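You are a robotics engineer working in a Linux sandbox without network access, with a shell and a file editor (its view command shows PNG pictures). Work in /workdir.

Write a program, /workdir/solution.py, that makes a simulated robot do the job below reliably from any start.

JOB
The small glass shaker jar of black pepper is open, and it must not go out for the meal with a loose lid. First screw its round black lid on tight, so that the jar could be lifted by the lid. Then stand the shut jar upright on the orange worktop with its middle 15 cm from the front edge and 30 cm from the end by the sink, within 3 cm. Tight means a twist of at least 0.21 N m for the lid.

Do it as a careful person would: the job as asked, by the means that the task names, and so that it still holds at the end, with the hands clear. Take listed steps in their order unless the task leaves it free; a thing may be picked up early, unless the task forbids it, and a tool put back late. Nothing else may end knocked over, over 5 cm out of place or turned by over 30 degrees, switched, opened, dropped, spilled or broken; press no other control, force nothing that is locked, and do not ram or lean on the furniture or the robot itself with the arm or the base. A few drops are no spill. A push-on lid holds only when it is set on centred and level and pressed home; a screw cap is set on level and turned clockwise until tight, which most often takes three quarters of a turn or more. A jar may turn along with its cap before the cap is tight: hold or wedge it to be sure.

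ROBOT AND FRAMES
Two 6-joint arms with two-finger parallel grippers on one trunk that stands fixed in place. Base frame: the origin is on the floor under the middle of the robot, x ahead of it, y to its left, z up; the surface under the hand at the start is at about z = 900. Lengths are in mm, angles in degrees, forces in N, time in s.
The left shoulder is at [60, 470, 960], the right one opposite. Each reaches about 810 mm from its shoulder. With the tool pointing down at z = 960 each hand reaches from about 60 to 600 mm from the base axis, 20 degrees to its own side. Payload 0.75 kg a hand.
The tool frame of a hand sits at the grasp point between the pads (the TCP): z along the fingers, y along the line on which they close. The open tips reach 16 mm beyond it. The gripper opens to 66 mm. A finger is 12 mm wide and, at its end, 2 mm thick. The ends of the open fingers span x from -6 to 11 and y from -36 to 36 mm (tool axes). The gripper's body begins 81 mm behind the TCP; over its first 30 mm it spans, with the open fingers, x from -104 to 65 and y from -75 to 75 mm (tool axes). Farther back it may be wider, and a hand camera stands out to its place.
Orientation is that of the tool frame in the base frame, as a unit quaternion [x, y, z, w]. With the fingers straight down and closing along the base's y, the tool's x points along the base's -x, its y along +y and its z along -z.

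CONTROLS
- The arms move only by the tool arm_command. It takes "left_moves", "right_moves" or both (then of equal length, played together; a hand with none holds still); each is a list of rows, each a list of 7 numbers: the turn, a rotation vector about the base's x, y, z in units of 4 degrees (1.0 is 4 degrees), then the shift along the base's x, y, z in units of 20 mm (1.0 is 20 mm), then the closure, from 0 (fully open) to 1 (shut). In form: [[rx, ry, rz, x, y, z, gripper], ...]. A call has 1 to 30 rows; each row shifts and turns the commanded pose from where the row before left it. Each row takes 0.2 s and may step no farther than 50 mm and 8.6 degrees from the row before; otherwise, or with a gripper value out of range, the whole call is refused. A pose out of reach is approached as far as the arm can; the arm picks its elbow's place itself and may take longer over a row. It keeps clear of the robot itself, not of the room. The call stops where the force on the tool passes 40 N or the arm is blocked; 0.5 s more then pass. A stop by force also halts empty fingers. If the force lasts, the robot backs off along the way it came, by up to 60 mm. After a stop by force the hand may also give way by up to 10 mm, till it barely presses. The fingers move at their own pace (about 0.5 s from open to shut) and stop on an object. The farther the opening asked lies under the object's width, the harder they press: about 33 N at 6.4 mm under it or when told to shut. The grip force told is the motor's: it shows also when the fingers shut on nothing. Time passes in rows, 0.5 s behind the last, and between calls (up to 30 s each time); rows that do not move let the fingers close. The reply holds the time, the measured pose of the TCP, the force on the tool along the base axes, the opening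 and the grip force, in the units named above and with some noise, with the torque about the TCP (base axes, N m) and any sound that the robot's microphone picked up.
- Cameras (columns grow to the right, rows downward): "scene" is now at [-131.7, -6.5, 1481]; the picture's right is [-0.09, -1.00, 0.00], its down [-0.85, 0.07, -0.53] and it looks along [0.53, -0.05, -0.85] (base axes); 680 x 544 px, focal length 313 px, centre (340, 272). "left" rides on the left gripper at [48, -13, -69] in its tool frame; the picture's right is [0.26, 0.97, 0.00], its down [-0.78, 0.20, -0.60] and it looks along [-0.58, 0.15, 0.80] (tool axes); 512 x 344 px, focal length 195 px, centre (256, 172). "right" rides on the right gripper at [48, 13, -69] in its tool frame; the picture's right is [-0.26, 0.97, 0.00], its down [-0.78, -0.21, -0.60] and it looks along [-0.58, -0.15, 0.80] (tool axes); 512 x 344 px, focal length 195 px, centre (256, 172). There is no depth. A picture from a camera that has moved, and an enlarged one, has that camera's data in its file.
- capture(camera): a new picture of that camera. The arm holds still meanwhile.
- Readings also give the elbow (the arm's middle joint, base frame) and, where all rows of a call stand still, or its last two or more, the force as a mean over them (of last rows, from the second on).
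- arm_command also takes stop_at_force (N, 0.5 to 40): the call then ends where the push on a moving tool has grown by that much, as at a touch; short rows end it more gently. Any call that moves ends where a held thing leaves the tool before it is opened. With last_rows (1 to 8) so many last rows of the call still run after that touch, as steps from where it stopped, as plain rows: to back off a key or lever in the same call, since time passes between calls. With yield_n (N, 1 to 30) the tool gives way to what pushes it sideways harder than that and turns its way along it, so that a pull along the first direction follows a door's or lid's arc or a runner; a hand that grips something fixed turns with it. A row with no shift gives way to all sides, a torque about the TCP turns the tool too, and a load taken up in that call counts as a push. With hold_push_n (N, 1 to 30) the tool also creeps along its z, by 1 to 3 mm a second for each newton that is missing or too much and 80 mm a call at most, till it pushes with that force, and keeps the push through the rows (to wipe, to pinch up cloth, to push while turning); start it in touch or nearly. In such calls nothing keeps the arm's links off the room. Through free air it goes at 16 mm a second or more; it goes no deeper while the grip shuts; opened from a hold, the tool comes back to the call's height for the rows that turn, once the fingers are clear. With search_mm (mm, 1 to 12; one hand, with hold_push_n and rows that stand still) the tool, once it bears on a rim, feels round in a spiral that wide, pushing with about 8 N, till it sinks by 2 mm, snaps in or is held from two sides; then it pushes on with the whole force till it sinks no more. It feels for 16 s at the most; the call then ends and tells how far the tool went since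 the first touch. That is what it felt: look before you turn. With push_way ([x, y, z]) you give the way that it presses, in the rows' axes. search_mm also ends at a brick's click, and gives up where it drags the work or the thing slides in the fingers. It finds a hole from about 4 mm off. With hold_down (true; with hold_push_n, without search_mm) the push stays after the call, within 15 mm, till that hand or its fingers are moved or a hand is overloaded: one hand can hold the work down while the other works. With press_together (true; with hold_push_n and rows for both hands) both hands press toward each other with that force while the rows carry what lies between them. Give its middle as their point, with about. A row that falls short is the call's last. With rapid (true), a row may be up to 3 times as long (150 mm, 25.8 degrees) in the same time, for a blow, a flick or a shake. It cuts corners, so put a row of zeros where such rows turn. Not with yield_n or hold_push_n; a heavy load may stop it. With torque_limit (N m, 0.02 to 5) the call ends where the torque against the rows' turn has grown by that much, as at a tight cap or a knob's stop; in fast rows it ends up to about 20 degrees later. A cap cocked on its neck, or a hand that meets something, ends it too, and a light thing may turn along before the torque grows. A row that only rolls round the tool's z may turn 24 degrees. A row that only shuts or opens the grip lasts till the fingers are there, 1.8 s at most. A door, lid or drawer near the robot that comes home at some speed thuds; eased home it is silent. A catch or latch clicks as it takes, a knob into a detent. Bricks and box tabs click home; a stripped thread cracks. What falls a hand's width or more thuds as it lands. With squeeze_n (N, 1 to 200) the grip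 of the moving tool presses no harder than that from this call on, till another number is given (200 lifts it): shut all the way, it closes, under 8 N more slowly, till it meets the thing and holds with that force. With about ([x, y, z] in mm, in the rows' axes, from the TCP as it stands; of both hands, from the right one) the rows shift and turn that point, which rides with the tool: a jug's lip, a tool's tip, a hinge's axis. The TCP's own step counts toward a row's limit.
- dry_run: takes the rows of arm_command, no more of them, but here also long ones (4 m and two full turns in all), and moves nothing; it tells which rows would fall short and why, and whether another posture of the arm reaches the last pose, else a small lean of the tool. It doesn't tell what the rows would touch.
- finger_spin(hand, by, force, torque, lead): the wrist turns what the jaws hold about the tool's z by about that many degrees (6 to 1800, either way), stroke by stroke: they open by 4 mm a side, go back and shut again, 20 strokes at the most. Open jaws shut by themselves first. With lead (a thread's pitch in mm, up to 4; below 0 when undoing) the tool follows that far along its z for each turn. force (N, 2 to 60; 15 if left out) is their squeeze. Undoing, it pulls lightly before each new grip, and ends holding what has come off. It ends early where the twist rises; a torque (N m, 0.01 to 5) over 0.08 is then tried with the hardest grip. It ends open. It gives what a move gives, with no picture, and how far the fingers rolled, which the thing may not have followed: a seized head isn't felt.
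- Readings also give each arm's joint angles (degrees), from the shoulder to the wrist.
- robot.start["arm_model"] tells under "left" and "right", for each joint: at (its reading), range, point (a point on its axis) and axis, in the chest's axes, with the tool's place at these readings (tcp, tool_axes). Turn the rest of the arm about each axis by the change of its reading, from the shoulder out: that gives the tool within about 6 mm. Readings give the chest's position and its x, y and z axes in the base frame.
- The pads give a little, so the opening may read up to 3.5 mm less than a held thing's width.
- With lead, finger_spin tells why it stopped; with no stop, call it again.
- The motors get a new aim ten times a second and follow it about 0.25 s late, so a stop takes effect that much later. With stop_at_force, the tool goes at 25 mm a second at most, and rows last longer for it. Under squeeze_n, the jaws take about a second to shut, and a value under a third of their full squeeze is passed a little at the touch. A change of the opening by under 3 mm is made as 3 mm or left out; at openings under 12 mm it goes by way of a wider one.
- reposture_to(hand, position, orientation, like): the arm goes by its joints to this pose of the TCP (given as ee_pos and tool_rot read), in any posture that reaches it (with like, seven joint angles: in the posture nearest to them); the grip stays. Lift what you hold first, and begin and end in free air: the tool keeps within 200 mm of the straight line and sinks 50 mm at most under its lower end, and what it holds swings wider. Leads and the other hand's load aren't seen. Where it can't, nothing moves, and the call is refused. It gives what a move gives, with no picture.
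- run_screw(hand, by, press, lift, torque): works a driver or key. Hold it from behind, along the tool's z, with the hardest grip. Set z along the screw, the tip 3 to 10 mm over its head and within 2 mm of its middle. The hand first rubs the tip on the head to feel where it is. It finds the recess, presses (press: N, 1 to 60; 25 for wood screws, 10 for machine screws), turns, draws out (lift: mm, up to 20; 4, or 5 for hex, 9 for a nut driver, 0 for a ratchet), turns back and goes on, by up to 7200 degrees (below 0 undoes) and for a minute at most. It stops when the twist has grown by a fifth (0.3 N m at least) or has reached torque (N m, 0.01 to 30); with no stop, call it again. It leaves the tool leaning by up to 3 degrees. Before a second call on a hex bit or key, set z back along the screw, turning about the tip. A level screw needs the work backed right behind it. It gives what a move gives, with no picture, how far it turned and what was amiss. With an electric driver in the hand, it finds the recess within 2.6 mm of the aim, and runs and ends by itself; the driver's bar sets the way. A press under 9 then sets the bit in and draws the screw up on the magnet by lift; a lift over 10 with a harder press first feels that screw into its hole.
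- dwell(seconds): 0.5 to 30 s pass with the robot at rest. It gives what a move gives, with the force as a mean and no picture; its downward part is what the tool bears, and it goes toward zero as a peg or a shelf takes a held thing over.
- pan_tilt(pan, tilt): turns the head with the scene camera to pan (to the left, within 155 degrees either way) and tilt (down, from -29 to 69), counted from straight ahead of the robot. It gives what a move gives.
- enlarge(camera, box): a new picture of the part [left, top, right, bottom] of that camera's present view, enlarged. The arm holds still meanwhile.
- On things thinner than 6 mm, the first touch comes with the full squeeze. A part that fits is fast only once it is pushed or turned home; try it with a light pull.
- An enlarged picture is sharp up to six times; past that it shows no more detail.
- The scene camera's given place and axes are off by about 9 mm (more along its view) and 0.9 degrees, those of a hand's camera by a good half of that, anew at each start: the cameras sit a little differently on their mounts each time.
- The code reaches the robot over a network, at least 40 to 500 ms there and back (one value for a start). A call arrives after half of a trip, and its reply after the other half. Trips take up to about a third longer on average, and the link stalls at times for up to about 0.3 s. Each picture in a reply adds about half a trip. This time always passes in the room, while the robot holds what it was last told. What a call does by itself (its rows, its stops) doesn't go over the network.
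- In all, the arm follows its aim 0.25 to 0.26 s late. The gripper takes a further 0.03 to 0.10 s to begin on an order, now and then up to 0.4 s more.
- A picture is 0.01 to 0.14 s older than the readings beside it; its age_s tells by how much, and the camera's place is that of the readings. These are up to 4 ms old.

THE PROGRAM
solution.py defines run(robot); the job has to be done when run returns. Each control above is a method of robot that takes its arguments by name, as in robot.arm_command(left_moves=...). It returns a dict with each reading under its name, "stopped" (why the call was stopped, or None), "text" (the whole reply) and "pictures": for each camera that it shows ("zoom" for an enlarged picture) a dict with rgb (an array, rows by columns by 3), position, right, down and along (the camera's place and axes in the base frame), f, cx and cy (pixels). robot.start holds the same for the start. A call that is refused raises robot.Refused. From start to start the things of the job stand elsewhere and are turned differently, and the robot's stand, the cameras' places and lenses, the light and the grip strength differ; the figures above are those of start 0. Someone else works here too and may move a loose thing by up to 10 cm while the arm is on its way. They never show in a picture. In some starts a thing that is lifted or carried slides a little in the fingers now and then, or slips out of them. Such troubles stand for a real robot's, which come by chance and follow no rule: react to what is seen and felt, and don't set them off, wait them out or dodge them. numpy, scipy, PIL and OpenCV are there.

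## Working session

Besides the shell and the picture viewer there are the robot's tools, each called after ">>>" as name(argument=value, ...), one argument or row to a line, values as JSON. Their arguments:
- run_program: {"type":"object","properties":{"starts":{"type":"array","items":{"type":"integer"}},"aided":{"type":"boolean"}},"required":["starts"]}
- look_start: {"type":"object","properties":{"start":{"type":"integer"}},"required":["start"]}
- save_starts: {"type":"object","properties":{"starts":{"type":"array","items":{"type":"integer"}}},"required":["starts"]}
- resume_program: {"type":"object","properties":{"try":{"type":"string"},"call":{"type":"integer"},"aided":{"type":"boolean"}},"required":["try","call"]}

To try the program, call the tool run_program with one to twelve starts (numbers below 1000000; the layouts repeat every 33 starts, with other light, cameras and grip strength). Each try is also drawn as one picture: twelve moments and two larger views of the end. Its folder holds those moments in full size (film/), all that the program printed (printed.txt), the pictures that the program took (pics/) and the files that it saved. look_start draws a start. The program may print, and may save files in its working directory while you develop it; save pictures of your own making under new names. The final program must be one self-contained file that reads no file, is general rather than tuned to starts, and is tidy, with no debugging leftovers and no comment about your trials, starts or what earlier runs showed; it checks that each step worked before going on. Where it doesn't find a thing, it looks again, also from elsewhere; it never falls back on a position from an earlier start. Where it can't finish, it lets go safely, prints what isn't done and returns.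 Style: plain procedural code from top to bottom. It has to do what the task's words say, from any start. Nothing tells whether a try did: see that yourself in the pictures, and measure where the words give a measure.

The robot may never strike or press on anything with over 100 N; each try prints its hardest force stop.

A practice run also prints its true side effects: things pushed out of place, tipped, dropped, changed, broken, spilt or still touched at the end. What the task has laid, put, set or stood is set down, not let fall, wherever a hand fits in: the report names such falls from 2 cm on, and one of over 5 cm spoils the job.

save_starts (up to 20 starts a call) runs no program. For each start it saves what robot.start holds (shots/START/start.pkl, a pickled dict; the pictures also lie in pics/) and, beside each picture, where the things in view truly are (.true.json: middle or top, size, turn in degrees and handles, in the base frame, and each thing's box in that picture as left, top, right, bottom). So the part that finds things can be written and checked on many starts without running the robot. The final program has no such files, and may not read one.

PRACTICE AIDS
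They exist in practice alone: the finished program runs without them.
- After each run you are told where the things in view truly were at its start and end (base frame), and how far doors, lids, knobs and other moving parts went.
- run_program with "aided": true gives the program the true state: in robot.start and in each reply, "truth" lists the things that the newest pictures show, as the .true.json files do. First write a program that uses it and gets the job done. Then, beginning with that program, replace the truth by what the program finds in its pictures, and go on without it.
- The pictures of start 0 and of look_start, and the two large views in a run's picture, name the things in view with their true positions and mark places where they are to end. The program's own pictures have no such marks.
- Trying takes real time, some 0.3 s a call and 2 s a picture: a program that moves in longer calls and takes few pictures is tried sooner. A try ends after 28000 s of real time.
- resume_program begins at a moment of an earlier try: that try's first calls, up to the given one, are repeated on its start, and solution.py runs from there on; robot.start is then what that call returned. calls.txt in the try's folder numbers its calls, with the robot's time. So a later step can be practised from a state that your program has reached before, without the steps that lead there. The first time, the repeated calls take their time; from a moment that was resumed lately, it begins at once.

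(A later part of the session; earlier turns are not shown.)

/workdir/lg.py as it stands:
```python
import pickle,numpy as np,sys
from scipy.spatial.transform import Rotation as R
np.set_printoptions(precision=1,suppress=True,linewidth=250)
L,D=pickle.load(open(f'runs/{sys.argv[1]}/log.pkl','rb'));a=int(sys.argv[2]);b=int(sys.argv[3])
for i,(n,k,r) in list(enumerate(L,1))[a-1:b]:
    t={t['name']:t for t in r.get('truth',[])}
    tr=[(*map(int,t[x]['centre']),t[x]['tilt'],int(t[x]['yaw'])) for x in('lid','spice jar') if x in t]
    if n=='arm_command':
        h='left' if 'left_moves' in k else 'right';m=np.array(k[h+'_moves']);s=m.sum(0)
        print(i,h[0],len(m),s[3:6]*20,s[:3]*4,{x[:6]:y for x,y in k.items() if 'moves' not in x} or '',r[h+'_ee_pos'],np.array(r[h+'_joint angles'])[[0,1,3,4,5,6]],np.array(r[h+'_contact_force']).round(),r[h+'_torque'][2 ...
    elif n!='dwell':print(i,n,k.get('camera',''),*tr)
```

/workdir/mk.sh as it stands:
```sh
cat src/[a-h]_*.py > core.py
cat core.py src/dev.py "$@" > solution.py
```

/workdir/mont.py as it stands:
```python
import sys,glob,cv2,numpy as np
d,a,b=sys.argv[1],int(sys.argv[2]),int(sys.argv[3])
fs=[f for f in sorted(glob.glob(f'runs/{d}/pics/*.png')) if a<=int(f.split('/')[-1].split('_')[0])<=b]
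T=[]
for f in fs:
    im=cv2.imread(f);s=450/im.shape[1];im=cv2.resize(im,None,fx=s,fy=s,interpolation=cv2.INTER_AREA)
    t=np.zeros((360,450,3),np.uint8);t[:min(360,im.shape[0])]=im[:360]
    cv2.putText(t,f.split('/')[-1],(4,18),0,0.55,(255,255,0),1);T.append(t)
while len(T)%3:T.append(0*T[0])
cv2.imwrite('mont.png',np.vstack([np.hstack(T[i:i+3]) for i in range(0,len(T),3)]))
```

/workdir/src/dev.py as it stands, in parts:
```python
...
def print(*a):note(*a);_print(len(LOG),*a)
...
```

>>> run_program(
  starts=[313,322,323,324,325,326,327,328,329,330,331,332],
)

```text
start 313: the program ran to its end; ended at 501 s after 478 calls; force stops 0; side effects: none; picture: runs/036_start313/film.png
truly, at the start (base frame, mm): spice jar middle [320.0, 113.0, 950.0], turned -132.0 degrees; right end of the worktop top [660.0, -170.0, 900.0], turned -90.0 degrees; lid middle [330.0, 40.0, 909.0], turned -90.0 degrees; olive middle [579.0, 359.0, 927.0], turned -82.0 degrees; steel cup middle [609.0, 291.0, 916.0], turned -90.0 degrees; olive bowl middle [590.0, 360.0, 920.0], turned -90.0 degrees; olive middle [598.0, 362.0, 921.0], turned -96.0 degrees; olive middle [611.0, 358.0, 926.0], turned -93.0 degrees; top right unit drawer middle [493.0, -250.0, 780.0], slid to 0.0 (shut 0.0, open 475.0); anchovy fillet middle [565.0, 460.0, 912.0], turned -91.0 degrees; wooden spoon middle [665.0, 105.0, 908.0], turned 10.0 degrees; mint bowl middle [663.0, 337.0, 920.0], turned -90.0 degrees; mixing bowl middle [660.0, -80.0, 950.0], turned -90.0 degrees; anchovy fillet middle [587.0, 452.0, 909.0], turned -93.0 degrees; anchovy fillet middle [584.0, 456.0, 914.0], turned -90.0 degrees; anchovy fillet middle [579.0, 459.0, 912.0], turned -93.0 degrees
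truly, at the end (base frame, mm): spice jar middle [401.0, -200.0, 950.0], turned -156.0 degrees; right end of the worktop top [660.0, -170.0, 900.0], turned -90.0 degrees; lid middle [401.0, -200.0, 995.0], turned -88.0 degrees; anchovy fillet middle [574.0, 476.0, 914.0], turned -90.0 degrees; anchovy dish middle [579.0, 465.0, 911.0], turned -90.0 degrees; anchovy fillet middle [579.0, 459.0, 912.0], turned -93.0 degrees; gherkin bowl middle [585.0, 543.0, 920.0], turned -90.0 degrees; olive middle [589.0, 378.0, 926.0], turned -11.0 degrees; olive bowl middle [590.0, 360.0, 920.0], turned -90.0 degrees; olive middle [611.0, 358.0, 926.0], turned -93.0 degrees; chilli sauce dish middle [642.0, 544.0, 957.0], turned -90.0 degrees; garlic dish middle [650.0, 459.0, 956.0], turned -90.0 degrees; mayonnaise bowl middle [644.0, 415.0, 923.0], turned -90.0 degrees; onion bowl middle [651.0, 503.0, 923.0], turned -90.0 degrees; steel cup middle [609.0, 291.0, 916.0], turned -90.0 degrees; celery bowl middle [646.0, 593.0, 923.0], turned -90.0 degrees
truly, parts that move: top right unit drawer slides from 0 (shut) to 475 (open) mm: 0 at the start, 0 to 0 on the way, 0 at the end; right middle cupboard door turns from 0 (shut) to 108 (open) degrees: 0 at the start, 0 to 0 on the way, 0 at the end; second right unit drawer slides from 0 (shut) to 475 (open) mm: 0 at the start, 0 to 0 on the way, 0 at the end
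The lid holds against a twist of 0.42 N m.
Done: the lid is tight and the jar stands at its place.

start 322: the program ran to its end; ended at 263 s after 242 calls; force stops 0; side effects: none; picture: runs/036_start322/film.png
truly, at the start (base frame, mm): spice jar middle [325.0, 143.0, 950.0], turned -32.0 degrees; right end of the worktop top [660.0, 30.0, 900.0], turned -90.0 degrees; lid middle [292.0, 50.0, 909.0], turned -90.0 degrees; top right unit drawer middle [493.0, -50.0, 780.0], slid to 0.0 (shut 0.0, open 475.0); fork middle [620.0, -35.0, 911.0], turned -2.0 degrees; mixing bowl middle [660.0, 120.0, 950.0], turned -90.0 degrees; spoon middle [620.0, -85.0, 909.0], turned 3.0 degrees
truly, at the end (base frame, mm): spice jar middle [401.0, -1.0, 950.0], turned -38.0 degrees; right end of the worktop top [660.0, 30.0, 900.0], turned -90.0 degrees; olive bowl middle [590.0, 560.0, 920.0], turned -90.0 degrees; steel cup middle [609.0, 491.0, 916.0], turned -90.0 degrees; anchovy dish middle [579.0, 665.0, 911.0], turned -90.0 degrees; mint bowl middle [663.0, 537.0, 920.0], turned -90.0 degrees; mayonnaise bowl middle [644.0, 615.0, 923.0], turned -90.0 degrees; garlic dish middle [650.0, 659.0, 956.0], turned -90.0 degrees; gherkin bowl middle [585.0, 743.0, 920.0], turned -90.0 degrees
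truly, parts that move: top right unit drawer slides from 0 (shut) to 475 (open) mm: 0 at the start, 0 to 0 on the way, 0 at the end; second right unit drawer slides from 0 (shut) to 475 (open) mm: 0 at the start, 0 to 0 on the way, 0 at the end
The lid holds against a twist of 0.43 N m.
Done: the lid is tight and the jar stands at its place.

start 323: the program ran to its end; ended at 398 s after 311 calls; force stops 0; side effects: none; picture: runs/036_start323/film.png
truly, at the start (base frame, mm): spice jar middle [405.0, 72.0, 950.0], turned -106.0 degrees; right end of the worktop top [660.0, -20.0, 900.0], turned -90.0 degrees; lid middle [330.0, 30.0, 909.0], turned -90.0 degrees; top right unit drawer middle [493.0, -100.0, 780.0], slid to 0.0 (shut 0.0, open 475.0); fork middle [620.0, -85.0, 911.0], turned -2.0 degrees; mixing bowl middle [660.0, 70.0, 950.0], turned -90.0 degrees; spoon middle [620.0, -135.0, 909.0], turned 3.0 degrees
truly, at the end (base frame, mm): spice jar middle [400.0, -51.0, 950.0], turned -105.0 degrees; right end of the worktop top [660.0, -20.0, 900.0], turned -90.0 degrees; olive middle [589.0, 528.0, 926.0], turned -11.0 degrees; olive bowl middle [590.0, 510.0, 920.0], turned -90.0 degrees; olive middle [611.0, 508.0, 926.0], turned -93.0 degrees; steel cup middle [609.0, 441.0, 916.0], turned -90.0 degrees; anchovy fillet middle [574.0, 626.0, 914.0], turned -90.0 degrees; anchovy dish middle [579.0, 615.0, 911.0], turned -90.0 degrees; anchovy fillet middle [579.0, 609.0, 912.0], turned -93.0 degrees; anchovy fillet middle [584.0, 606.0, 914.0], turned -90.0 degrees; garlic dish middle [650.0, 609.0, 956.0], turned -90.0 degrees; mayonnaise bowl middle [644.0, 565.0, 923.0], turned -90.0 degrees; gherkin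 bowl middle [585.0, 693.0, 920.0], turned -90.0 degrees; mint bowl middle [663.0, 487.0, 920.0], turned -90.0 degrees; chilli sauce dish middle [642.0, 694.0, 957.0], turned -90.0 degrees; onion bowl middle [651.0, 653.0, 923.0], turned -90.0 degrees
truly, parts that move: top right unit drawer slides from 0 (shut) to 475 (open) mm: 0 at the start, 0 to 0 on the way, 0 at the end; second right unit drawer slides from 0 (shut) to 475 (open) mm: 0 at the start, 0 to 0 on the way, 0 at the end
The lid holds against a twist of 0.42 N m.
Done: the lid is tight and the jar stands at its place.

start 324: the program ran to its end; ended at 315 s after 313 calls; force stops 0; side effects: none; picture: runs/036_start324/film.png
truly, at the start (base frame, mm): spice jar middle [376.0, 227.0, 950.0], turned -148.0 degrees; right end of the worktop top [660.0, -20.0, 900.0], turned -90.0 degrees; lid middle [330.0, 103.0, 909.0], turned -90.0 degrees; olive middle [579.0, 509.0, 927.0], turned -82.0 degrees; steel cup middle [609.0, 441.0, 916.0], turned -90.0 degrees; olive bowl middle [590.0, 510.0, 920.0], turned -90.0 degrees; olive middle [589.0, 529.0, 926.0], turned -11.0 degrees; olive middle [598.0, 512.0, 921.0], turned -96.0 degrees
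truly, at the end (base frame, mm): spice jar middle [399.0, -53.0, 950.0], turned -171.0 degrees; right end of the worktop top [660.0, -20.0, 900.0], turned -90.0 degrees; olive bowl middle [590.0, 510.0, 920.0], turned -90.0 degrees; steel cup middle [609.0, 441.0, 916.0], turned -90.0 degrees; anchovy dish middle [579.0, 615.0, 911.0], turned -90.0 degrees; anchovy fillet middle [579.0, 609.0, 912.0], turned -93.0 degrees; mayonnaise bowl middle [644.0, 565.0, 923.0], turned -90.0 degrees; garlic dish middle [650.0, 610.0, 956.0], turned -90.0 degrees; mint bowl middle [663.0, 487.0, 920.0], turned -90.0 degrees; gherkin bowl middle [585.0, 693.0, 920.0], turned -90.0 degrees; chilli sauce dish middle [642.0, 694.0, 957.0], turned -90.0 degrees
truly, parts that move: top right unit drawer slides from 0 (shut) to 475 (open) mm: 0 at the start, 0 to 0 on the way, 0 at the end; second right unit drawer slides from 0 (shut) to 475 (open) mm: 0 at the start, 0 to 0 on the way, 0 at the end
The lid holds against a twist of 0.39 N m.
Done: the lid is tight and the jar stands at its place.

start 325: the program ran to its end; ended at 306 s after 254 calls; force stops 0; side effects: none; picture: runs/036_start325/film.png
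truly, at the start (base frame, mm): spice jar middle [351.0, 157.0, 950.0], turned 25.0 degrees; right end of the worktop top [710.0, -20.0, 900.0], turned -90.0 degrees; lid middle [427.0, 0.0, 909.0], turned -90.0 degrees; top right unit drawer middle [543.0, -100.0, 780.0], slid to 0.0 (shut 0.0, open 475.0)
truly, at the end (base frame, mm): spice jar middle [451.0, -53.0, 950.0], turned 17.0 degrees; right end of the worktop top [710.0, -20.0, 900.0], turned -90.0 degrees; olive bowl middle [640.0, 510.0, 920.0], turned -90.0 degrees; steel cup middle [659.0, 441.0, 916.0], turned -90.0 degrees; anchovy dish middle [629.0, 615.0, 911.0], turned -90.0 degrees; anchovy fillet middle [629.0, 609.0, 912.0], turned -93.0 degrees
truly, parts that move: top right unit drawer slides from 0 (shut) to 475 (open) mm: 0 at the start, 0 to 0 on the way, 0 at the end; second right unit drawer slides from 0 (shut) to 475 (open) mm: 0 at the start, 0 to 0 on the way, 0 at the end
The lid holds against a twist of 0.42 N m.
Done: the lid is tight and the jar stands at its place.

start 326: the program ran to its end; ended at 323 s after 314 calls; force stops 0; side effects: none; picture: runs/036_start326/film.png
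truly, at the start (base frame, mm): spice jar middle [400.0, 232.0, 950.0], turned 0.0 degrees; right end of the worktop top [660.0, 30.0, 900.0], turned -90.0 degrees; lid middle [330.0, 140.0, 909.0], turned -90.0 degrees; olive middle [593.0, 537.0, 931.0], turned 0.0 degrees; steel cup middle [609.0, 491.0, 916.0], turned -90.0 degrees; olive middle [579.0, 559.0, 927.0], turned -82.0 degrees; olive bowl middle [590.0, 560.0, 920.0], turned -90.0 degrees; olive middle [589.0, 579.0, 926.0], turned -11.0 degrees; olive middle [598.0, 562.0, 921.0], turned -96.0 degrees; olive middle [611.0, 558.0, 926.0], turned -92.0 degrees; wooden spoon middle [665.0, 305.0, 908.0], turned 10.0 degrees; mint bowl middle [663.0, 537.0, 920.0], turned -90.0 degrees; anchovy dish middle [579.0, 665.0, 911.0], turned -90.0 degrees; mixing bowl middle [660.0, 120.0, 950.0], turned -90.0 degrees
truly, at the end (base frame, mm): spice jar middle [399.0, -3.0, 950.0], turned -19.0 degrees; right end of the worktop top [660.0, 30.0, 900.0], turned -90.0 degrees; olive bowl middle [590.0, 560.0, 920.0], turned -90.0 degrees; steel cup middle [609.0, 491.0, 916.0], turned -90.0 degrees; anchovy dish middle [579.0, 665.0, 911.0], turned -90.0 degrees; mint bowl middle [663.0, 537.0, 920.0], turned -90.0 degrees; mayonnaise bowl middle [644.0, 615.0, 923.0], turned -90.0 degrees; garlic dish middle [650.0, 660.0, 956.0], turned -90.0 degrees
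truly, parts that move: top right unit drawer slides from 0 (shut) to 475 (open) mm: 0 at the start, 0 to 0 on the way, 0 at the end; second right unit drawer slides from 0 (shut) to 475 (open) mm: 0 at the start, 0 to 0 on the way, 0 at the end
The lid holds against a twist of 0.41 N m.
Done: the lid is tight and the jar stands at its place.

start 327: the program ran to its end; ended at 346 s after 276 calls; force stops 0; side effects: none; picture: runs/036_start327/film.png
truly, at the start (base frame, mm): spice jar middle [357.0, 71.0, 950.0], turned -38.0 degrees; right end of the worktop top [660.0, -170.0, 900.0], turned -90.0 degrees; lid middle [330.0, -112.0, 909.0], turned -90.0 degrees; top right unit drawer middle [493.0, -250.0, 780.0], slid to 0.0 (shut 0.0, open 475.0); fork middle [620.0, -235.0, 911.0], turned -2.0 degrees; mixing bowl middle [660.0, -80.0, 950.0], turned -90.0 degrees; spoon middle [620.0, -285.0, 909.0], turned 3.0 degrees; steel cup middle [609.0, 291.0, 916.0], turned -90.0 degrees; wooden spoon middle [665.0, 105.0, 908.0], turned 10.0 degrees
truly, at the end (base frame, mm): spice jar middle [401.0, -198.0, 950.0], turned -61.0 degrees; right end of the worktop top [660.0, -170.0, 900.0], turned -90.0 degrees; lid middle [401.0, -198.0, 995.0], turned -9.0 degrees; anchovy dish middle [579.0, 465.0, 911.0], turned -90.0 degrees; anchovy fillet middle [579.0, 459.0, 912.0], turned -93.0 degrees; olive middle [589.0, 379.0, 926.0], turned -11.0 degrees; gherkin piece middle [584.0, 563.0, 931.0], turned 54.0 degrees; gherkin bowl middle [585.0, 543.0, 920.0], turned -90.0 degrees; olive bowl middle [590.0, 360.0, 920.0], turned -90.0 degrees; olive middle [611.0, 358.0, 926.0], turned -92.0 degrees; garlic dish middle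 [650.0, 460.0, 956.0], turned -90.0 degrees; chilli sauce dish middle [642.0, 544.0, 957.0], turned -90.0 degrees; mayonnaise bowl middle [644.0, 415.0, 923.0], turned -90.0 degrees; onion bowl middle [651.0, 503.0, 923.0], turned -90.0 degrees; steel cup middle [609.0, 291.0, 916.0], turned -90.0 degrees; celery bowl middle [646.0, 593.0, 923.0], turned -90.0 degrees
truly, parts that move: top right unit drawer slides from 0 (shut) to 475 (open) mm: 0 at the start, 0 to 0 on the way, 0 at the end; second right unit drawer slides from 0 (shut) to 475 (open) mm: 0 at the start, 0 to 0 on the way, 0 at the end
The lid holds against a twist of 0.40 N m.
Done: the lid is tight and the jar stands at its place.

start 328: the program ran to its end; ended at 477 s after 475 calls; force stops 0; side effects: none; picture: runs/036_start328/film.png
truly, at the start (base frame, mm): spice jar middle [469.0, 282.0, 950.0], turned 26.0 degrees; right end of the worktop top [710.0, 80.0, 900.0], turned -90.0 degrees; lid middle [346.0, 100.0, 909.0], turned -90.0 degrees; steel cup middle [659.0, 541.0, 916.0], turned -90.0 degrees
truly, at the end (base frame, mm): spice jar middle [453.0, 47.0, 950.0], turned -2.0 degrees; right end of the worktop top [710.0, 80.0, 900.0], turned -90.0 degrees; olive bowl middle [640.0, 610.0, 920.0], turned -90.0 degrees; steel cup middle [659.0, 541.0, 916.0], turned -90.0 degrees
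truly, parts that move: top right unit drawer slides from 0 (shut) to 475 (open) mm: 0 at the start, 0 to 0 on the way, 0 at the end; second right unit drawer slides from 0 (shut) to 475 (open) mm: 0 at the start, 0 to 0 on the way, 0 at the end; crank handle turns from 0 (shut) to 360 (open) degrees: -0 at the start, -0 to -0 on the way, -0 at the end
The lid holds against a twist of 0.55 N m.
Done: the lid is tight and the jar stands at its place.

start 329: the program ran to its end; ended at 879 s after 606 calls; force stops 0; side effects: none; picture: runs/036_start329/film.png
truly, at the start (base frame, mm): spice jar middle [291.0, 286.0, 950.0], turned -147.0 degrees; right end of the worktop top [660.0, -20.0, 900.0], turned -90.0 degrees; lid middle [330.0, 142.0, 909.0], turned -90.0 degrees; olive middle [579.0, 509.0, 927.0], turned -82.0 degrees; steel cup middle [609.0, 441.0, 916.0], turned -90.0 degrees
truly, at the end (base frame, mm): spice jar middle [400.0, -50.0, 950.0], turned -169.0 degrees; right end of the worktop top [660.0, -20.0, 900.0], turned -90.0 degrees; olive middle [589.0, 529.0, 926.0], turned -11.0 degrees; olive bowl middle [590.0, 510.0, 920.0], turned -90.0 degrees; olive middle [611.0, 508.0, 926.0], turned -92.0 degrees; steel cup middle [609.0, 441.0, 916.0], turned -90.0 degrees; anchovy dish middle [579.0, 615.0, 911.0], turned -90.0 degrees; anchovy fillet middle [579.0, 609.0, 912.0], turned -93.0 degrees; mayonnaise bowl middle [644.0, 565.0, 923.0], turned -90.0 degrees; garlic dish middle [650.0, 610.0, 956.0], turned -90.0 degrees; mint bowl middle [663.0, 487.0, 920.0], turned -90.0 degrees; gherkin bowl middle [585.0, 693.0, 920.0], turned -90.0 degrees
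truly, parts that move: top right unit drawer slides from 0 (shut) to 475 (open) mm: 0 at the start, 0 to 0 on the way, 0 at the end; second right unit drawer slides from 0 (shut) to 475 (open) mm: 0 at the start, 0 to 0 on the way, 0 at the end; right middle cupboard door turns from 0 (shut) to 108 (open) degrees: 0 at the start, 0 to 0 on the way, 0 at the end
Letting go and looking again: the jar is no longer where it was
Letting go and looking again: the jar is no longer where it was
Letting go and looking again: the jar is no longer where it was
The lid holds against a twist of 0.44 N m.
Done: the lid is tight and the jar stands at its place.

start 330: the program ran to its end; ended at 409 s after 305 calls; force stops 0; side effects: none; picture: runs/036_start330/film.png
truly, at the start (base frame, mm): spice jar middle [427.0, 232.0, 950.0], turned 19.0 degrees; right end of the worktop top [710.0, 30.0, 900.0], turned -90.0 degrees; lid middle [414.0, 50.0, 909.0], turned -90.0 degrees; mixing bowl middle [710.0, 120.0, 950.0], turned -90.0 degrees; steel cup middle [659.0, 491.0, 916.0], turned -90.0 degrees
truly, at the end (base frame, mm): spice jar middle [448.0, -1.0, 950.0], turned 2.0 degrees; right end of the worktop top [710.0, 30.0, 900.0], turned -90.0 degrees; olive middle [639.0, 579.0, 926.0], turned -11.0 degrees; olive bowl middle [640.0, 560.0, 920.0], turned -90.0 degrees; steel cup middle [659.0, 491.0, 916.0], turned -90.0 degrees; anchovy dish middle [629.0, 665.0, 911.0], turned -90.0 degrees; anchovy fillet middle [629.0, 659.0, 912.0], turned -93.0 degrees
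truly, parts that move: top right unit drawer slides from 0 (shut) to 475 (open) mm: 0 at the start, 0 to 0 on the way, 0 at the end; second right unit drawer slides from 0 (shut) to 475 (open) mm: 0 at the start, 0 to 0 on the way, 0 at the end
The lid holds against a twist of 0.43 N m.
Done: the lid is tight and the jar stands at its place.

start 331: the program ran to its end; ended at 484 s after 392 calls; force stops 0; side effects: none; picture: runs/036_start331/film.png
truly, at the start (base frame, mm): spice jar middle [406.0, 64.0, 950.0], turned 158.0 degrees; right end of the worktop top [760.0, -70.0, 900.0], turned -90.0 degrees; lid middle [430.0, -14.0, 909.0], turned -90.0 degrees
truly, at the end (base frame, mm): spice jar middle [501.0, -99.0, 950.0], turned 147.0 degrees; right end of the worktop top [760.0, -70.0, 900.0], turned -90.0 degrees
truly, parts that move: top right unit drawer slides from 0 (shut) to 475 (open) mm: 0 at the start, 0 to 0 on the way, 0 at the end; second right unit drawer slides from 0 (shut) to 475 (open) mm: 0 at the start, 0 to 0 on the way, 0 at the end
The lid holds against a twist of 0.41 N m.
Done: the lid is tight and the jar stands at its place.

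start 332: the program ran to its end; ended at 322 s after 316 calls; force stops 0; side effects: none; picture: runs/036_start332/film.png
truly, at the start (base frame, mm): spice jar middle [308.0, 125.0, 950.0], turned -133.0 degrees; right end of the worktop top [660.0, 30.0, 900.0], turned -90.0 degrees; lid middle [364.0, 50.0, 909.0], turned -90.0 degrees; mixing bowl middle [660.0, 120.0, 950.0], turned -90.0 degrees; top right unit drawer middle [493.0, -50.0, 780.0], slid to 0.0 (shut 0.0, open 475.0); fork middle [620.0, -35.0, 911.0], turned -2.0 degrees; spoon middle [620.0, -85.0, 909.0], turned 3.0 degrees; wooden spoon middle [665.0, 305.0, 908.0], turned 10.0 degrees
truly, at the end (base frame, mm): spice jar middle [401.0, 0.0, 950.0], turned -131.0 degrees; right end of the worktop top [660.0, 30.0, 900.0], turned -90.0 degrees; olive middle [589.0, 579.0, 926.0], turned -11.0 degrees; olive bowl middle [590.0, 560.0, 920.0], turned -90.0 degrees; steel cup middle [609.0, 491.0, 916.0], turned -90.0 degrees; olive middle [611.0, 558.0, 926.0], turned -92.0 degrees; anchovy dish middle [579.0, 665.0, 911.0], turned -90.0 degrees; anchovy fillet middle [579.0, 659.0, 912.0], turned -93.0 degrees; mint bowl middle [663.0, 537.0, 920.0], turned -90.0 degrees; mayonnaise bowl middle [644.0, 615.0, 923.0], turned -90.0 degrees; garlic dish middle [650.0, 660.0, 956.0], turned -90.0 degrees; gherkin bowl middle [585.0, 743.0, 920.0], turned -90.0 degrees
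truly, parts that move: top right unit drawer slides from 0 (shut) to 475 (open) mm: 0 at the start, 0 to 0 on the way, 0 at the end; second right unit drawer slides from 0 (shut) to 475 (open) mm: 0 at the start, 0 to 0 on the way, 0 at the end
The lid holds against a twist of 0.40 N m.
Done: the lid is tight and the jar stands at its place.
```

View /workdir/runs/036_start329/film.png

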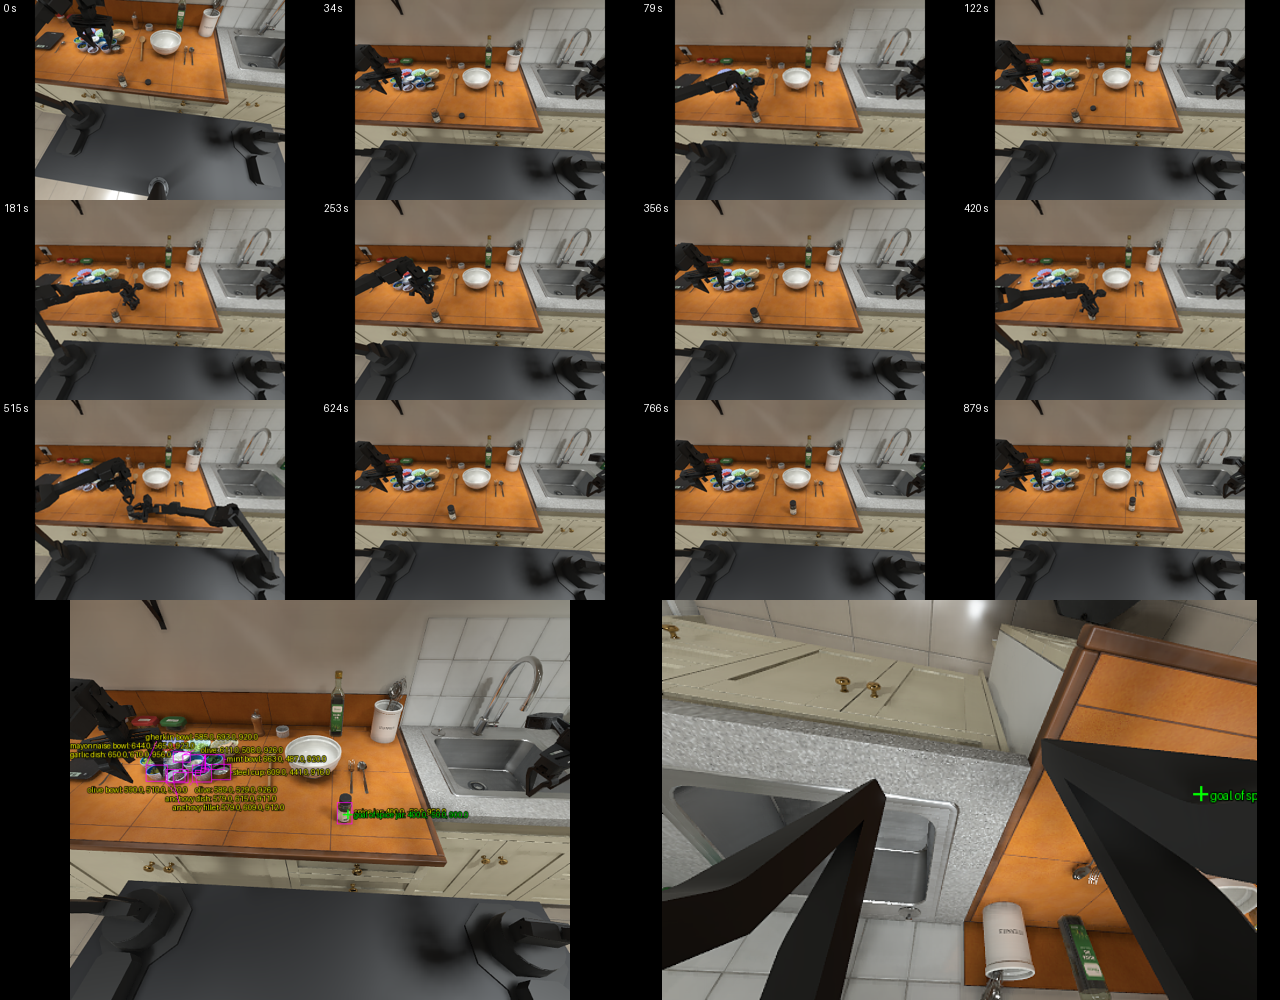

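```bash
cd /workdir && cp solution.py good_036.py; ls runs/036_start329/pics | grep png | sed 's/.png//' | head -120 | tr '\n' ' '
```

```text
000_left 000_right 000_scene 004_scene 005_zoom 006_zoom 007_zoom 008_zoom 009_zoom 010_zoom 011_zoom 015_left 021_right 024_scene 025_zoom 026_scene 027_zoom 028_zoom 029_scene 030_zoom 034_left 037_left 039_zoom 040_zoom 044_left 045_zoom 046_zoom 064_left 065_zoom 069_left 070_zoom 074_left 075_scene 100_scene 101_zoom 102_zoom 103_scene 104_zoom 107_left 108_zoom 110_zoom 114_left 115_zoom 117_zoom 131_left 132_zoom 135_left 136_zoom 140_left 141_scene 165_scene 166_zoom 167_zoom 168_scene 169_zoom 172_left 173_zoom 174_zoom 179_left 180_zoom 181_zoom 192_left 193_zoom 197_left 198_zoom 201_left 202_scene 224_scene 225_zoom 226_zoom 227_scene 228_zoom 231_left 232_zoom 233_zoom 237_left 238_zoom 240_zoom 253_left 254_zoom 257_left 258_zoom 278_scene 279_zoom 280_zoom 281_scene 284_left 285_zoom 288_left 289_zoom 296_left 299_left 302_left 305_left 308_left 312_left 315_left 318_left 321_left 341_scene 342_zoom 343_zoom 346_right 349_right 350_zoom 353_right 354_zoom 358_right 359_zoom 365_left 366_zoom 392_left 393_zoom 422_scene 423_zoom 424_zoom 427_left 428_zoom 431_left 432_zoom 
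```

```bash
cd /workdir && python3 mont.py 036_start329 64 70 && sh mk.sh
```

```text
(no output)
```

View /workdir/mont.png

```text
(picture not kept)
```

>>> run_program(
  starts=[329,318,321],
  aided=true,
)

```text
start 329: the program ran to its end; ended at 813 s after 567 calls; force stops 0; side effects: none; picture: runs/037_start329/film.png
truly, at the start (base frame, mm): spice jar middle [291.0, 286.0, 950.0], turned -147.0 degrees; right end of the worktop top [660.0, -20.0, 900.0], turned -90.0 degrees; lid middle [330.0, 142.0, 909.0], turned -90.0 degrees; olive middle [579.0, 509.0, 927.0], turned -82.0 degrees; steel cup middle [609.0, 441.0, 916.0], turned -90.0 degrees
truly, at the end (base frame, mm): spice jar middle [401.0, -50.0, 950.0], turned -175.0 degrees; right end of the worktop top [660.0, -20.0, 900.0], turned -90.0 degrees; olive middle [589.0, 529.0, 926.0], turned -11.0 degrees; olive bowl middle [590.0, 510.0, 920.0], turned -90.0 degrees; olive middle [611.0, 508.0, 926.0], turned -92.0 degrees; steel cup middle [609.0, 441.0, 916.0], turned -90.0 degrees; anchovy dish middle [579.0, 615.0, 911.0], turned -90.0 degrees; anchovy fillet middle [579.0, 609.0, 912.0], turned -93.0 degrees; mayonnaise bowl middle [644.0, 565.0, 923.0], turned -90.0 degrees; garlic dish middle [650.0, 610.0, 956.0], turned -90.0 degrees; mint bowl middle [663.0, 487.0, 920.0], turned -90.0 degrees; gherkin bowl middle [585.0, 693.0, 920.0], turned -90.0 degrees
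truly, parts that move: top right unit drawer slides from 0 (shut) to 475 (open) mm: 0 at the start, 0 to 0 on the way, 0 at the end; second right unit drawer slides from 0 (shut) to 475 (open) mm: 0 at the start, 0 to 0 on the way, 0 at the end; right middle cupboard door turns from 0 (shut) to 108 (open) degrees: 0 at the start, 0 to 0 on the way, 0 at the end
57 Letting go and looking again: the jar is no longer where it was
253 The lid holds against a twist of 0.39 N m.
567 Done: the lid is tight and the jar stands at its place.

start 318: the program ran to its end; ended at 245 s after 241 calls; force stops 0; side effects: none; picture: runs/037_start318/film.png
truly, at the start (base frame, mm): spice jar middle [349.0, 158.0, 950.0], turned 63.0 degrees; right end of the worktop top [660.0, 30.0, 900.0], turned -90.0 degrees; lid middle [297.0, 50.0, 909.0], turned -90.0 degrees; mixing bowl middle [660.0, 120.0, 950.0], turned -90.0 degrees
truly, at the end (base frame, mm): spice jar middle [402.0, -2.0, 950.0], turned 54.0 degrees; right end of the worktop top [660.0, 30.0, 900.0], turned -90.0 degrees; olive middle [589.0, 579.0, 926.0], turned -11.0 degrees; olive bowl middle [590.0, 560.0, 920.0], turned -90.0 degrees; steel cup middle [609.0, 491.0, 916.0], turned -90.0 degrees; anchovy dish middle [579.0, 665.0, 911.0], turned -90.0 degrees; anchovy fillet middle [579.0, 659.0, 912.0], turned -93.0 degrees; mint bowl middle [663.0, 537.0, 920.0], turned -90.0 degrees; mayonnaise bowl middle [644.0, 615.0, 923.0], turned -90.0 degrees; garlic dish middle [650.0, 660.0, 956.0], turned -90.0 degrees
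truly, parts that move: top right unit drawer slides from 0 (shut) to 475 (open) mm: 0 at the start, 0 to 0 on the way, 0 at the end; second right unit drawer slides from 0 (shut) to 475 (open) mm: 0 at the start, 0 to 0 on the way, 0 at the end
145 The lid holds against a twist of 0.37 N m.
241 Done: the lid is tight and the jar stands at its place.

start 321: the program ran to its end; ended at 589 s after 545 calls; force stops 0; side effects: none; picture: runs/037_start321/film.png
truly, at the start (base frame, mm): spice jar middle [502.0, 113.0, 950.0], turned 97.0 degrees; right end of the worktop top [760.0, -70.0, 900.0], turned -90.0 degrees; lid middle [430.0, 38.0, 909.0], turned -90.0 degrees
truly, at the end (base frame, mm): spice jar middle [498.0, -99.0, 950.0], turned 80.0 degrees; right end of the worktop top [760.0, -70.0, 900.0], turned -90.0 degrees; olive bowl middle [690.0, 460.0, 920.0], turned -90.0 degrees; anchovy dish middle [679.0, 565.0, 911.0], turned -90.0 degrees; lid middle [498.0, -99.0, 995.0], turned -46.0 degrees; anchovy fillet middle [679.0, 559.0, 912.0], turned -93.0 degrees
truly, parts that move: top right unit drawer slides from 0 (shut) to 475 (open) mm: 0 at the start, 0 to 0 on the way, 0 at the end; second right unit drawer slides from 0 (shut) to 475 (open) mm: 0 at the start, 0 to 0 on the way, 0 at the end; right middle cupboard door turns from 0 (shut) to 108 (open) degrees: 0 at the start, 0 to 0 on the way, 0 at the end
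66 Letting go and looking again: the lid could not be set on the jar's mouth
373 The lid holds against a twist of 0.41 N m.
545 Done: the lid is tight and the jar stands at its place.
```

```bash
cd /workdir && cp core.py solution.py; grep -h fit_round runs/033_start13/notes.txt | head -5 | cut -c1-220
```

```text
28    fit_round [view0] LID [386.5  18.3 900. ] (5 0 0 0.03) -> ([385.3  19.3 900.    0.    0.    1. ] 0.97) [-1.2  1.   0. ] 1.040 [(380, 19, 909, 0, -90), (404, 139, 950, 0, 118)]
30    fit_round [view0] JAR [396.5 142.  900. ] (5 0 0 0.00) -> ([389.6 138.4 900.    0.    0.    1. ] 0.85) [-6.9 -3.6  0. ] 1.000 [(380, 19, 909, 0, -90), (404, 139, 950, 0, 118)]
30    fit_round [view0] CAPPED [396.5 142.  900. ] (5 0 0 0.00) -> ([390.5 138.4 900.    0.    0.    1. ] 0.42) [-6.  -3.6  0. ] 1.000 [(380, 19, 909, 0, -90), (404, 139, 950, 0, 118)]
30    fit_round [view0] SHUT [396.5 142.  900. ] (5 0 0 0.00) -> ([390.5 138.4 900.    0.    0.    1. ] 0.42) [-6.  -3.6  0. ] 1.000 [(380, 19, 909, 0, -90), (404, 139, 950, 0, 118)]
31    fit_round [view0] BODY [389.6 138.4 900. ] (6 0 0 0) -> ([390.1 138.3 900.    0.    0.    1. ] 0.60) [ 0.5 -0.1  0. ] 1.000 [(380, 19, 909, 0, -90), (404, 139, 950, 0, 118)]
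```

```bash
cd /workdir && python3 ev.py 037 | cut -c1-230; echo; awk '$1>=45 && $1<=58' runs/037_start329/notes.txt | cut -c1-170; echo; awk '$1>=40 && $1<=66' runs/037_start321/notes.txt | cut -c1-200; python3 lg.py 037_start321 52 67 | cut -c1-220
```

```text
037_start318 241 err [ 2. -2.] lidz 995.0 maxtilt 1 F29 tw [['0.30', '0.43', '0.43']] low [' [ 0.   0.2 -3.9]'] DONE
037_start321 545 err [-2.  1.] lidz 995.0 maxtilt 12 F34 tw [['0.30', '0.44', '0.48']] low [' [-0.1  0.3 -0.3]'] DONE
      66 Letting go and looking again: the lid could not be set on the jar's mouth
      170 SLID spice jar [11.2 -0.9  6.2] tilt 9
      219 SLID spice jar [10.  -1.1 15.2] tilt 2
037_start329 567 err [1. 0.] lidz 995.0 maxtilt 3 F29 tw [['0.32', '0.43', '0.45']] low [' [-0.1 -0.4 -2.8]'] DONE
      57 Letting go and looking again: the jar is no longer where it was
      322 SLID spice jar [10.3  0.  11.8] tilt 3
      323 SLID spice jar [-2.2 -1.2  2.9] tilt 1
      426 SLID spice jar [ 6.3  0.4 18.4] tilt 2
      471 SLID spice jar [2.2 0.7 4.5] tilt 0

45    set_grip  left 0 -> 38.60 
46    set_grip  left 0 -> 38.10 
48    take_lid  [328.9 158.3 900. ] [287.5 301.3 900. ] R[  0.   -0.  -57.3] -> None 
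48 >> set_lid_on  [287.5 301.3 900. ] 90
52    take_fix  left -> view409 ([ 307.2  287.3 1054.3] R[ -0.1  -0.6 -57.3] [ 0.5  0.3 -0.9] [0.1 0.1 0. ])
53    fit_round [view409 view0] JAR [287.5 301.3 900. ] (4 0 0 0) -> ([288.  301.3 900.    0.    0.    1. ] 0.63) [ 0.5 -0.1  0. ] 1.000 [(309, 272, 1045, 1, -78), (291, 
53    fit_round [view409 view0] LID [ 306.5  287.6 1036. ] (3 4 4 0) [-0.6  0.1] -> ([ 306.5  287.6 1035.6    0.1   -0.3    1. ] 0.76) [ 0.  -0.  -0.4] 1.000 [(309, 272, 
53    fit_round [view409 view0] LID [ 306.5  287.6 1027. ] (3 4 4 0) [-0.6  0.1] -> ([ 306.5  287.6 1035.6    0.1   -0.3    1. ] 0.76) [ 0.  -0.   8.6] 1.000 [(309, 272, 
53    check_hold  [view409 view0] R[  0.   -0.  -57.3] -> R[  0.   -0.  -57.3] 
56    take_fix  left -> view376 ([ 287.3  300.6 1032.9] R[  2.8  -2.  -57.2] [-0.4  0.1 -0.7] [-0.  -0.1  0. ])
57    fit_round [view376 view0] JAR [288.  301.3 900. ] (4 0 0 0) -> ([287.8 301.7 900.    0.    0.    1. ] 0.39) [-0.1  0.4  0. ] 1.000 [(290, 285, 1023, 3, -77), (291, 
57 Letting go and looking again: the jar is no longer where it was
57 >> let_go 
57 >> lay_lid_aside 

43    set_grip  left 0 -> 38.30 
44    set_grip  left 0 -> 38.10 
46    take_lid  [423.1  33.5 900. ] [494.7 107.7 900. ] R[ 26.9  -9.9 -49.6] -> None 
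46 >> set_lid_on  [494.7 107.7 900. ] 60
50    take_fix  left -> view413 ([ 512.7   93.7 1053.1] R[ 21.5 -18.  -50. ] [-1.   1.4 -2.7] [ 0.4  0.1 -0. ])
51    fit_round [view413 view0] JAR [494.7 107.7 900. ] (4 0 0 0) -> ([495.1 107.9 900.    0.    0.    1. ] 0.89) [0.5 0.2 0. ] 1.000 [(520, 98, 1042, 1, -113), (502, 113, 950, 0, 97)]
51    fit_round [view413 view0] LID [ 513.    93.4 1033.3] (3 4 4 0) [0.4 0.6] -> ([ 513.8   92.8 1033.1   -0.3   -1.     1. ] 0.69) [ 0.7 -0.7 -0.3] 1.000 [(520, 98, 1042, 1, -113), (502, 113, 950, 0
51    fit_round [view413 view0] LID [ 513.    93.4 1024.3] (3 4 4 0) [0.4 0.6] -> ([ 513.8   92.8 1033.1   -0.3   -1.     1. ] 0.69) [ 0.7 -0.7  8.7] 1.000 [(520, 98, 1042, 1, -113), (502, 113, 950, 0
51    check_hold  [view413 view0] R[ 22.  -18.3 -49.6] -> R[ 22.  -18.3 -49.6] 
55    take_fix  left -> view381 ([ 492.1  110.1 1034.1] R[ 22.8 -19.7 -48.7] [-0.3  0.7  0.3] [ 0.2  0.2 -0.1])
56    fit_round [view381 view0] JAR [495.1 107.9 900. ] (4 0 0 0) -> ([495.9 108.1 900.    0.    0.    1. ] 0.66) [0.8 0.2 0. ] 1.000 [(500, 114, 1024, 4, -113), (502, 113, 950, 0, 97)]
56    fit_round [view381 view0] LID [ 493.8  108.5 1014.1] (3 4 4 0) [-1.4 -1.2] -> ([ 493.4  108.7 1014.5   -1.8   -2.1    1. ] 0.79) [-0.3  0.2  0.3] 1.000 [(500, 114, 1024, 4, -113), (502, 113, 950
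56    fit_round [view381 view0] LID [ 493.8  108.5 1005.1] (3 4 4 0) [-1.4 -1.2] -> ([ 493.4  108.7 1014.5   -1.8   -2.1    1. ] 0.79) [-0.3  0.2  9.3] 1.000 [(500, 114, 1024, 4, -113), (502, 113, 950
56    check_hold  [view381 view0] R[ 22.  -18.3 -49.6] -> R[ 22.  -18.3 -49.6] 
66 Letting go and looking again: the lid could not be set on the jar's mouth
66 >> let_go 
66 >> lay_lid_aside 
52 l 3 [-20.2  17.7  -6.8] [-2.6 -2.8  0.4]  [504.4, 114.8, 1021.5] [39.5 22.7 71.  -2.8 56.7 -1.3] [ 20. -14.   4.] -0.05 37.8 (504, 113, 1013, 3, -112) (502, 113, 950, 0, 97) 
53 l 1 [-2.2  2.3  9.6] [-1.1 -0.5 -1. ]  [500.0, 115.5, 1030.9] [39.2 21.  72.2 -1.3 56.  -3.2] [ 18. -16.   5.] 0.0 37.8 (500, 114, 1023, 4, -113) (502, 113, 950, 0, 97) 
55 capture left (500, 114, 1024, 4, -113) (502, 113, 950, 0, 97)
56 enlarge scene (500, 114, 1024, 4, -113) (502, 113, 950, 0, 97)
57 l 1 [ 1.9 -1.1 -8.9] [0.4 0.5 0. ]  [500.3, 116.0, 1030.7] [39.1 20.8 72.6 -1.1 55.5 -3.4] [ 1. -2. -2.] 0.06 37.8 (500, 114, 1023, 4, -113) (502, 113, 950, 0, 97) 
58 l 1 [ 0.8 -0.5 -1.8] [0. 0. 0.]  [500.3, 116.0, 1030.8] [39.1 20.8 72.6 -1.1 55.5 -3.4] [ 0. -1. -0.] 0.01 37.8 (500, 114, 1023, 4, -113) (502, 113, 950, 0, 97) 
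59 l 1 [ 0.8 -0.5 -1.8] [0. 0. 0.]  [500.8, 115.7, 1031.1] [39.1 20.8 72.6 -1.1 55.3 -3.4] [ 1. -2.  2.] 0.04 37.8 (500, 114, 1023, 4, -113) (502, 113, 950, 0, 97) 
60 l 1 [ 0.4 -0.3 -1.8] [0.1 0.1 0. ]  [501.3, 115.4, 1031.5] [39.1 20.8 72.6 -1.1 55.2 -3.4] [-2.  2.  1.] 0.04 37.8 (501, 114, 1024, 5, -113) (502, 113, 950, 0, 97) 
61 l 1 [-0.6  0.5 -2.3] [0.3 0.4 0. ]  [501.4, 115.4, 1031.2] [39.1 20.8 72.6 -1.1 55.1 -3.4] [-3.  3. -1.] 0.0 37.8 (501, 114, 1023, 5, -113) (502, 113, 950, 0, 97) 
62 l 1 [-0.  -0.  -1.8] [ 0.2  0.2 -0. ]  [501.1, 115.7, 1030.9] [39.1 20.8 72.6 -1.1 55.2 -3.4] [-2.  1.  2.] 0.01 37.8 (501, 114, 1023, 5, -113) (502, 113, 950, 0, 97) 
63 l 1 [ 0.2 -0.2 -1.8] [ 0.1  0.1 -0. ]  [501.4, 115.6, 1030.8] [39.1 20.8 72.7 -1.1 55.  -3.4] [ 4. -5.  6.] 0.05 37.8 (501, 114, 1023, 5, -113) (502, 113, 950, 0, 97) 
64 l 1 [-0.  -0.2 -1.8] [ 0.1  0.2 -0. ]  [501.5, 115.8, 1030.2] [39.1 20.8 72.7 -1.1 55.  -3.4] [ 4. -3.  6.] 0.02 37.8 (501, 114, 1023, 5, -113) (502, 113, 950, 0, 97) 
65 l 1 [-0.1 -0.3 -1.8] [ 0.1  0.2 -0. ]  [500.9, 115.2, 1030.2] [39.1 20.8 72.8 -0.8 55.  -3.4] [-1. -0.  4.] 0.01 37.8 (500, 113, 1022, 5, -113) (502, 113, 950, 0, 97) 
66 l 1 [ 0.4  0.1 -1.8] [0.1 0.1 0. ]  [500.6, 115.1, 1029.3] [39.  20.8 72.9 -0.7 55.  -3.5] [ 2. -3.  7.] 0.04 37.8 (500, 113, 1022, 4, -113) (502, 113, 950, 0, 97) 
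67 l 7 [-25.1  22.1  62.6] [-0.8 -0.9  0. ]  [479.4, 134.4, 1066.3] [38.9 15.7 72.9 -0.8 61.8 -3.8] [ 1. -3. -7.] 0.01 37.8 (479, 133, 1059, 3, -114) (502, 113, 950, 0, 97) 
```

```bash
cd /workdir && cat > shares.py <<'E'
import glob,re,collections,sys,numpy as np
S=collections.defaultdict(list)
for d in sorted(sum([glob.glob(f'runs/{a}*') for a in sys.argv[1:]],[])):
    ctx=None;k=0
    for l in open(d+'/notes.txt'):
        if '>>' in l: ctx=l.split()[2];k=0
        m=re.search(r'fit_round \[(.*?)\] (\w+) .*? \((.*?)\) -> \(\[.*?\] ([\d.]+)\)',l)
        if m and ctx not in('find','survey'):
            S[ctx,k if ctx!='screw_lid' else 0,m[2],m[3]].append((float(m[4]),d[5:].replace('_start','/')));k+=1
for k,v in sorted(S.items()):
    if k[0]!='lift_lid_off':v.sort();print(k,len(v),'median',v[len(v)//2][0],v[:4])
E
python3 shares.py 027 031 032 033 037
```

```text
('hold_jar', 0, 'CAPPED', '4 0 0 0') 39 median 0.8 [(0.68, '037/329'), (0.69, '037/318'), (0.74, '032/18'), (0.74, '032/25')]
('hold_jar', 1, 'CAPPED', '4 0 0 0') 34 median 0.83 [(0.72, '037/329'), (0.74, '031/25'), (0.74, '037/318'), (0.75, '031/22')]
('hold_jar', 1, 'LID', '6 6 3 0') 4 median 0.83 [(0.5, '032/13'), (0.83, '032/13'), (0.83, '032/13'), (0.86, '032/13')]
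('hold_jar', 1, 'LID', '6 6 3 0.10') 1 median 0.69 [(0.69, '033/13')]
('hold_jar', 2, 'CAPPED', '4 0 0 0') 34 median 0.81 [(0.71, '037/318'), (0.71, '037/329'), (0.73, '032/18'), (0.75, '032/25')]
('hold_jar', 2, 'LID', '13 13 3 0') 4 median 0.83 [(0.82, '032/13'), (0.83, '032/13'), (0.83, '032/13'), (0.86, '032/13')]
('hold_jar', 2, 'LID', '13 13 3 0.10') 1 median 0.86 [(0.86, '033/13')]
('hold_jar', 3, 'LID', '20 20 3 0') 4 median 0.84 [(0.81, '032/13'), (0.83, '032/13'), (0.84, '032/13'), (0.86, '032/13')]
('hold_jar', 3, 'LID', '20 20 3 0.10') 1 median 0.84 [(0.84, '033/13')]
('hold_jar', 4, 'CAPPED', '4 0 0 0') 5 median 0.83 [(0.81, '032/13'), (0.83, '032/13'), (0.83, '033/13'), (0.84, '032/13')]
('hold_jar', 5, 'LID', '6 6 3 0') 4 median 0.5 [(0.49, '032/13'), (0.5, '032/13'), (0.5, '032/13'), (0.52, '032/13')]
('hold_jar', 5, 'LID', '6 6 3 0.10') 1 median 0.51 [(0.51, '033/13')]
('hold_jar', 6, 'LID', '13 13 3 0') 4 median 0.5 [(0.48, '032/13'), (0.5, '032/13'), (0.5, '032/13'), (0.52, '032/13')]
('hold_jar', 6, 'LID', '13 13 3 0.10') 1 median 0.51 [(0.51, '033/13')]
('hold_jar', 7, 'LID', '20 20 3 0') 4 median 0.51 [(0.47, '032/13'), (0.5, '032/13'), (0.51, '032/13'), (0.52, '032/13')]
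('hold_jar', 7, 'LID', '20 20 3 0.10') 1 median 0.51 [(0.51, '033/13')]
('hold_jar', 8, 'CAPPED', '4 0 0 0') 5 median 0.72 [(0.69, '032/13'), (0.72, '032/13'), (0.72, '032/13'), (0.73, '032/13')]
('move_jar', 0, 'CAPPED', '4 0 0 0') 21 median 0.82 [(0.72, '027/11'), (0.73, '027/6'), (0.73, '031/19'), (0.73, '031/29')]
('move_jar', 0, 'JAR', '4 0 0 0') 2 median 0.87 [(0.82, '027/1'), (0.87, '027/2')]
('move_jar', 0, 'SHUT', '4 0 0 0') 48 median 0.77 [(0.57, '037/329'), (0.59, '037/329'), (0.6, '037/329'), (0.62, '027/12')]
('move_jar', 1, 'CAPPED', '4 0 0 0') 21 median 0.67 [(0.57, '027/11'), (0.6, '031/29'), (0.6, '037/321'), (0.62, '031/19')]
('move_jar', 1, 'JAR', '4 0 0 0') 2 median 0.73 [(0.62, '027/2'), (0.73, '027/1')]
('move_jar', 1, 'SHUT', '4 0 0 0') 48 median 0.69 [(0.52, '037/329'), (0.53, '037/329'), (0.53, '037/329'), (0.58, '031/20')]
('screw_lid', 0, 'LID', '3 2 0 0') 83 median 0.61 [(0.44, '027/4'), (0.47, '027/4'), (0.48, '031/28'), (0.53, '027/30')]
('set_lid_on', 0, 'JAR', '4 0 0 0') 42 median 0.81 [(0.63, '037/329'), (0.63, '037/329'), (0.71, '037/318'), (0.74, '027/11')]
('set_lid_on', 1, 'JAR', '4 0 0 0') 42 median 0.54 [(0.39, '037/329'), (0.4, '037/329'), (0.41, '027/30'), (0.45, '032/25')]
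('take_lid', 0, 'LID', '4 0 0 0') 42 median 0.97 [(0.96, '031/25'), (0.96, '032/18'), (0.96, '032/24'), (0.96, '032/25')]
('take_lid', 1, 'LID', '4 0 0 0') 42 median 0.98 [(0.86, '032/25'), (0.88, '031/25'), (0.89, '032/10'), (0.91, '033/13')]
```

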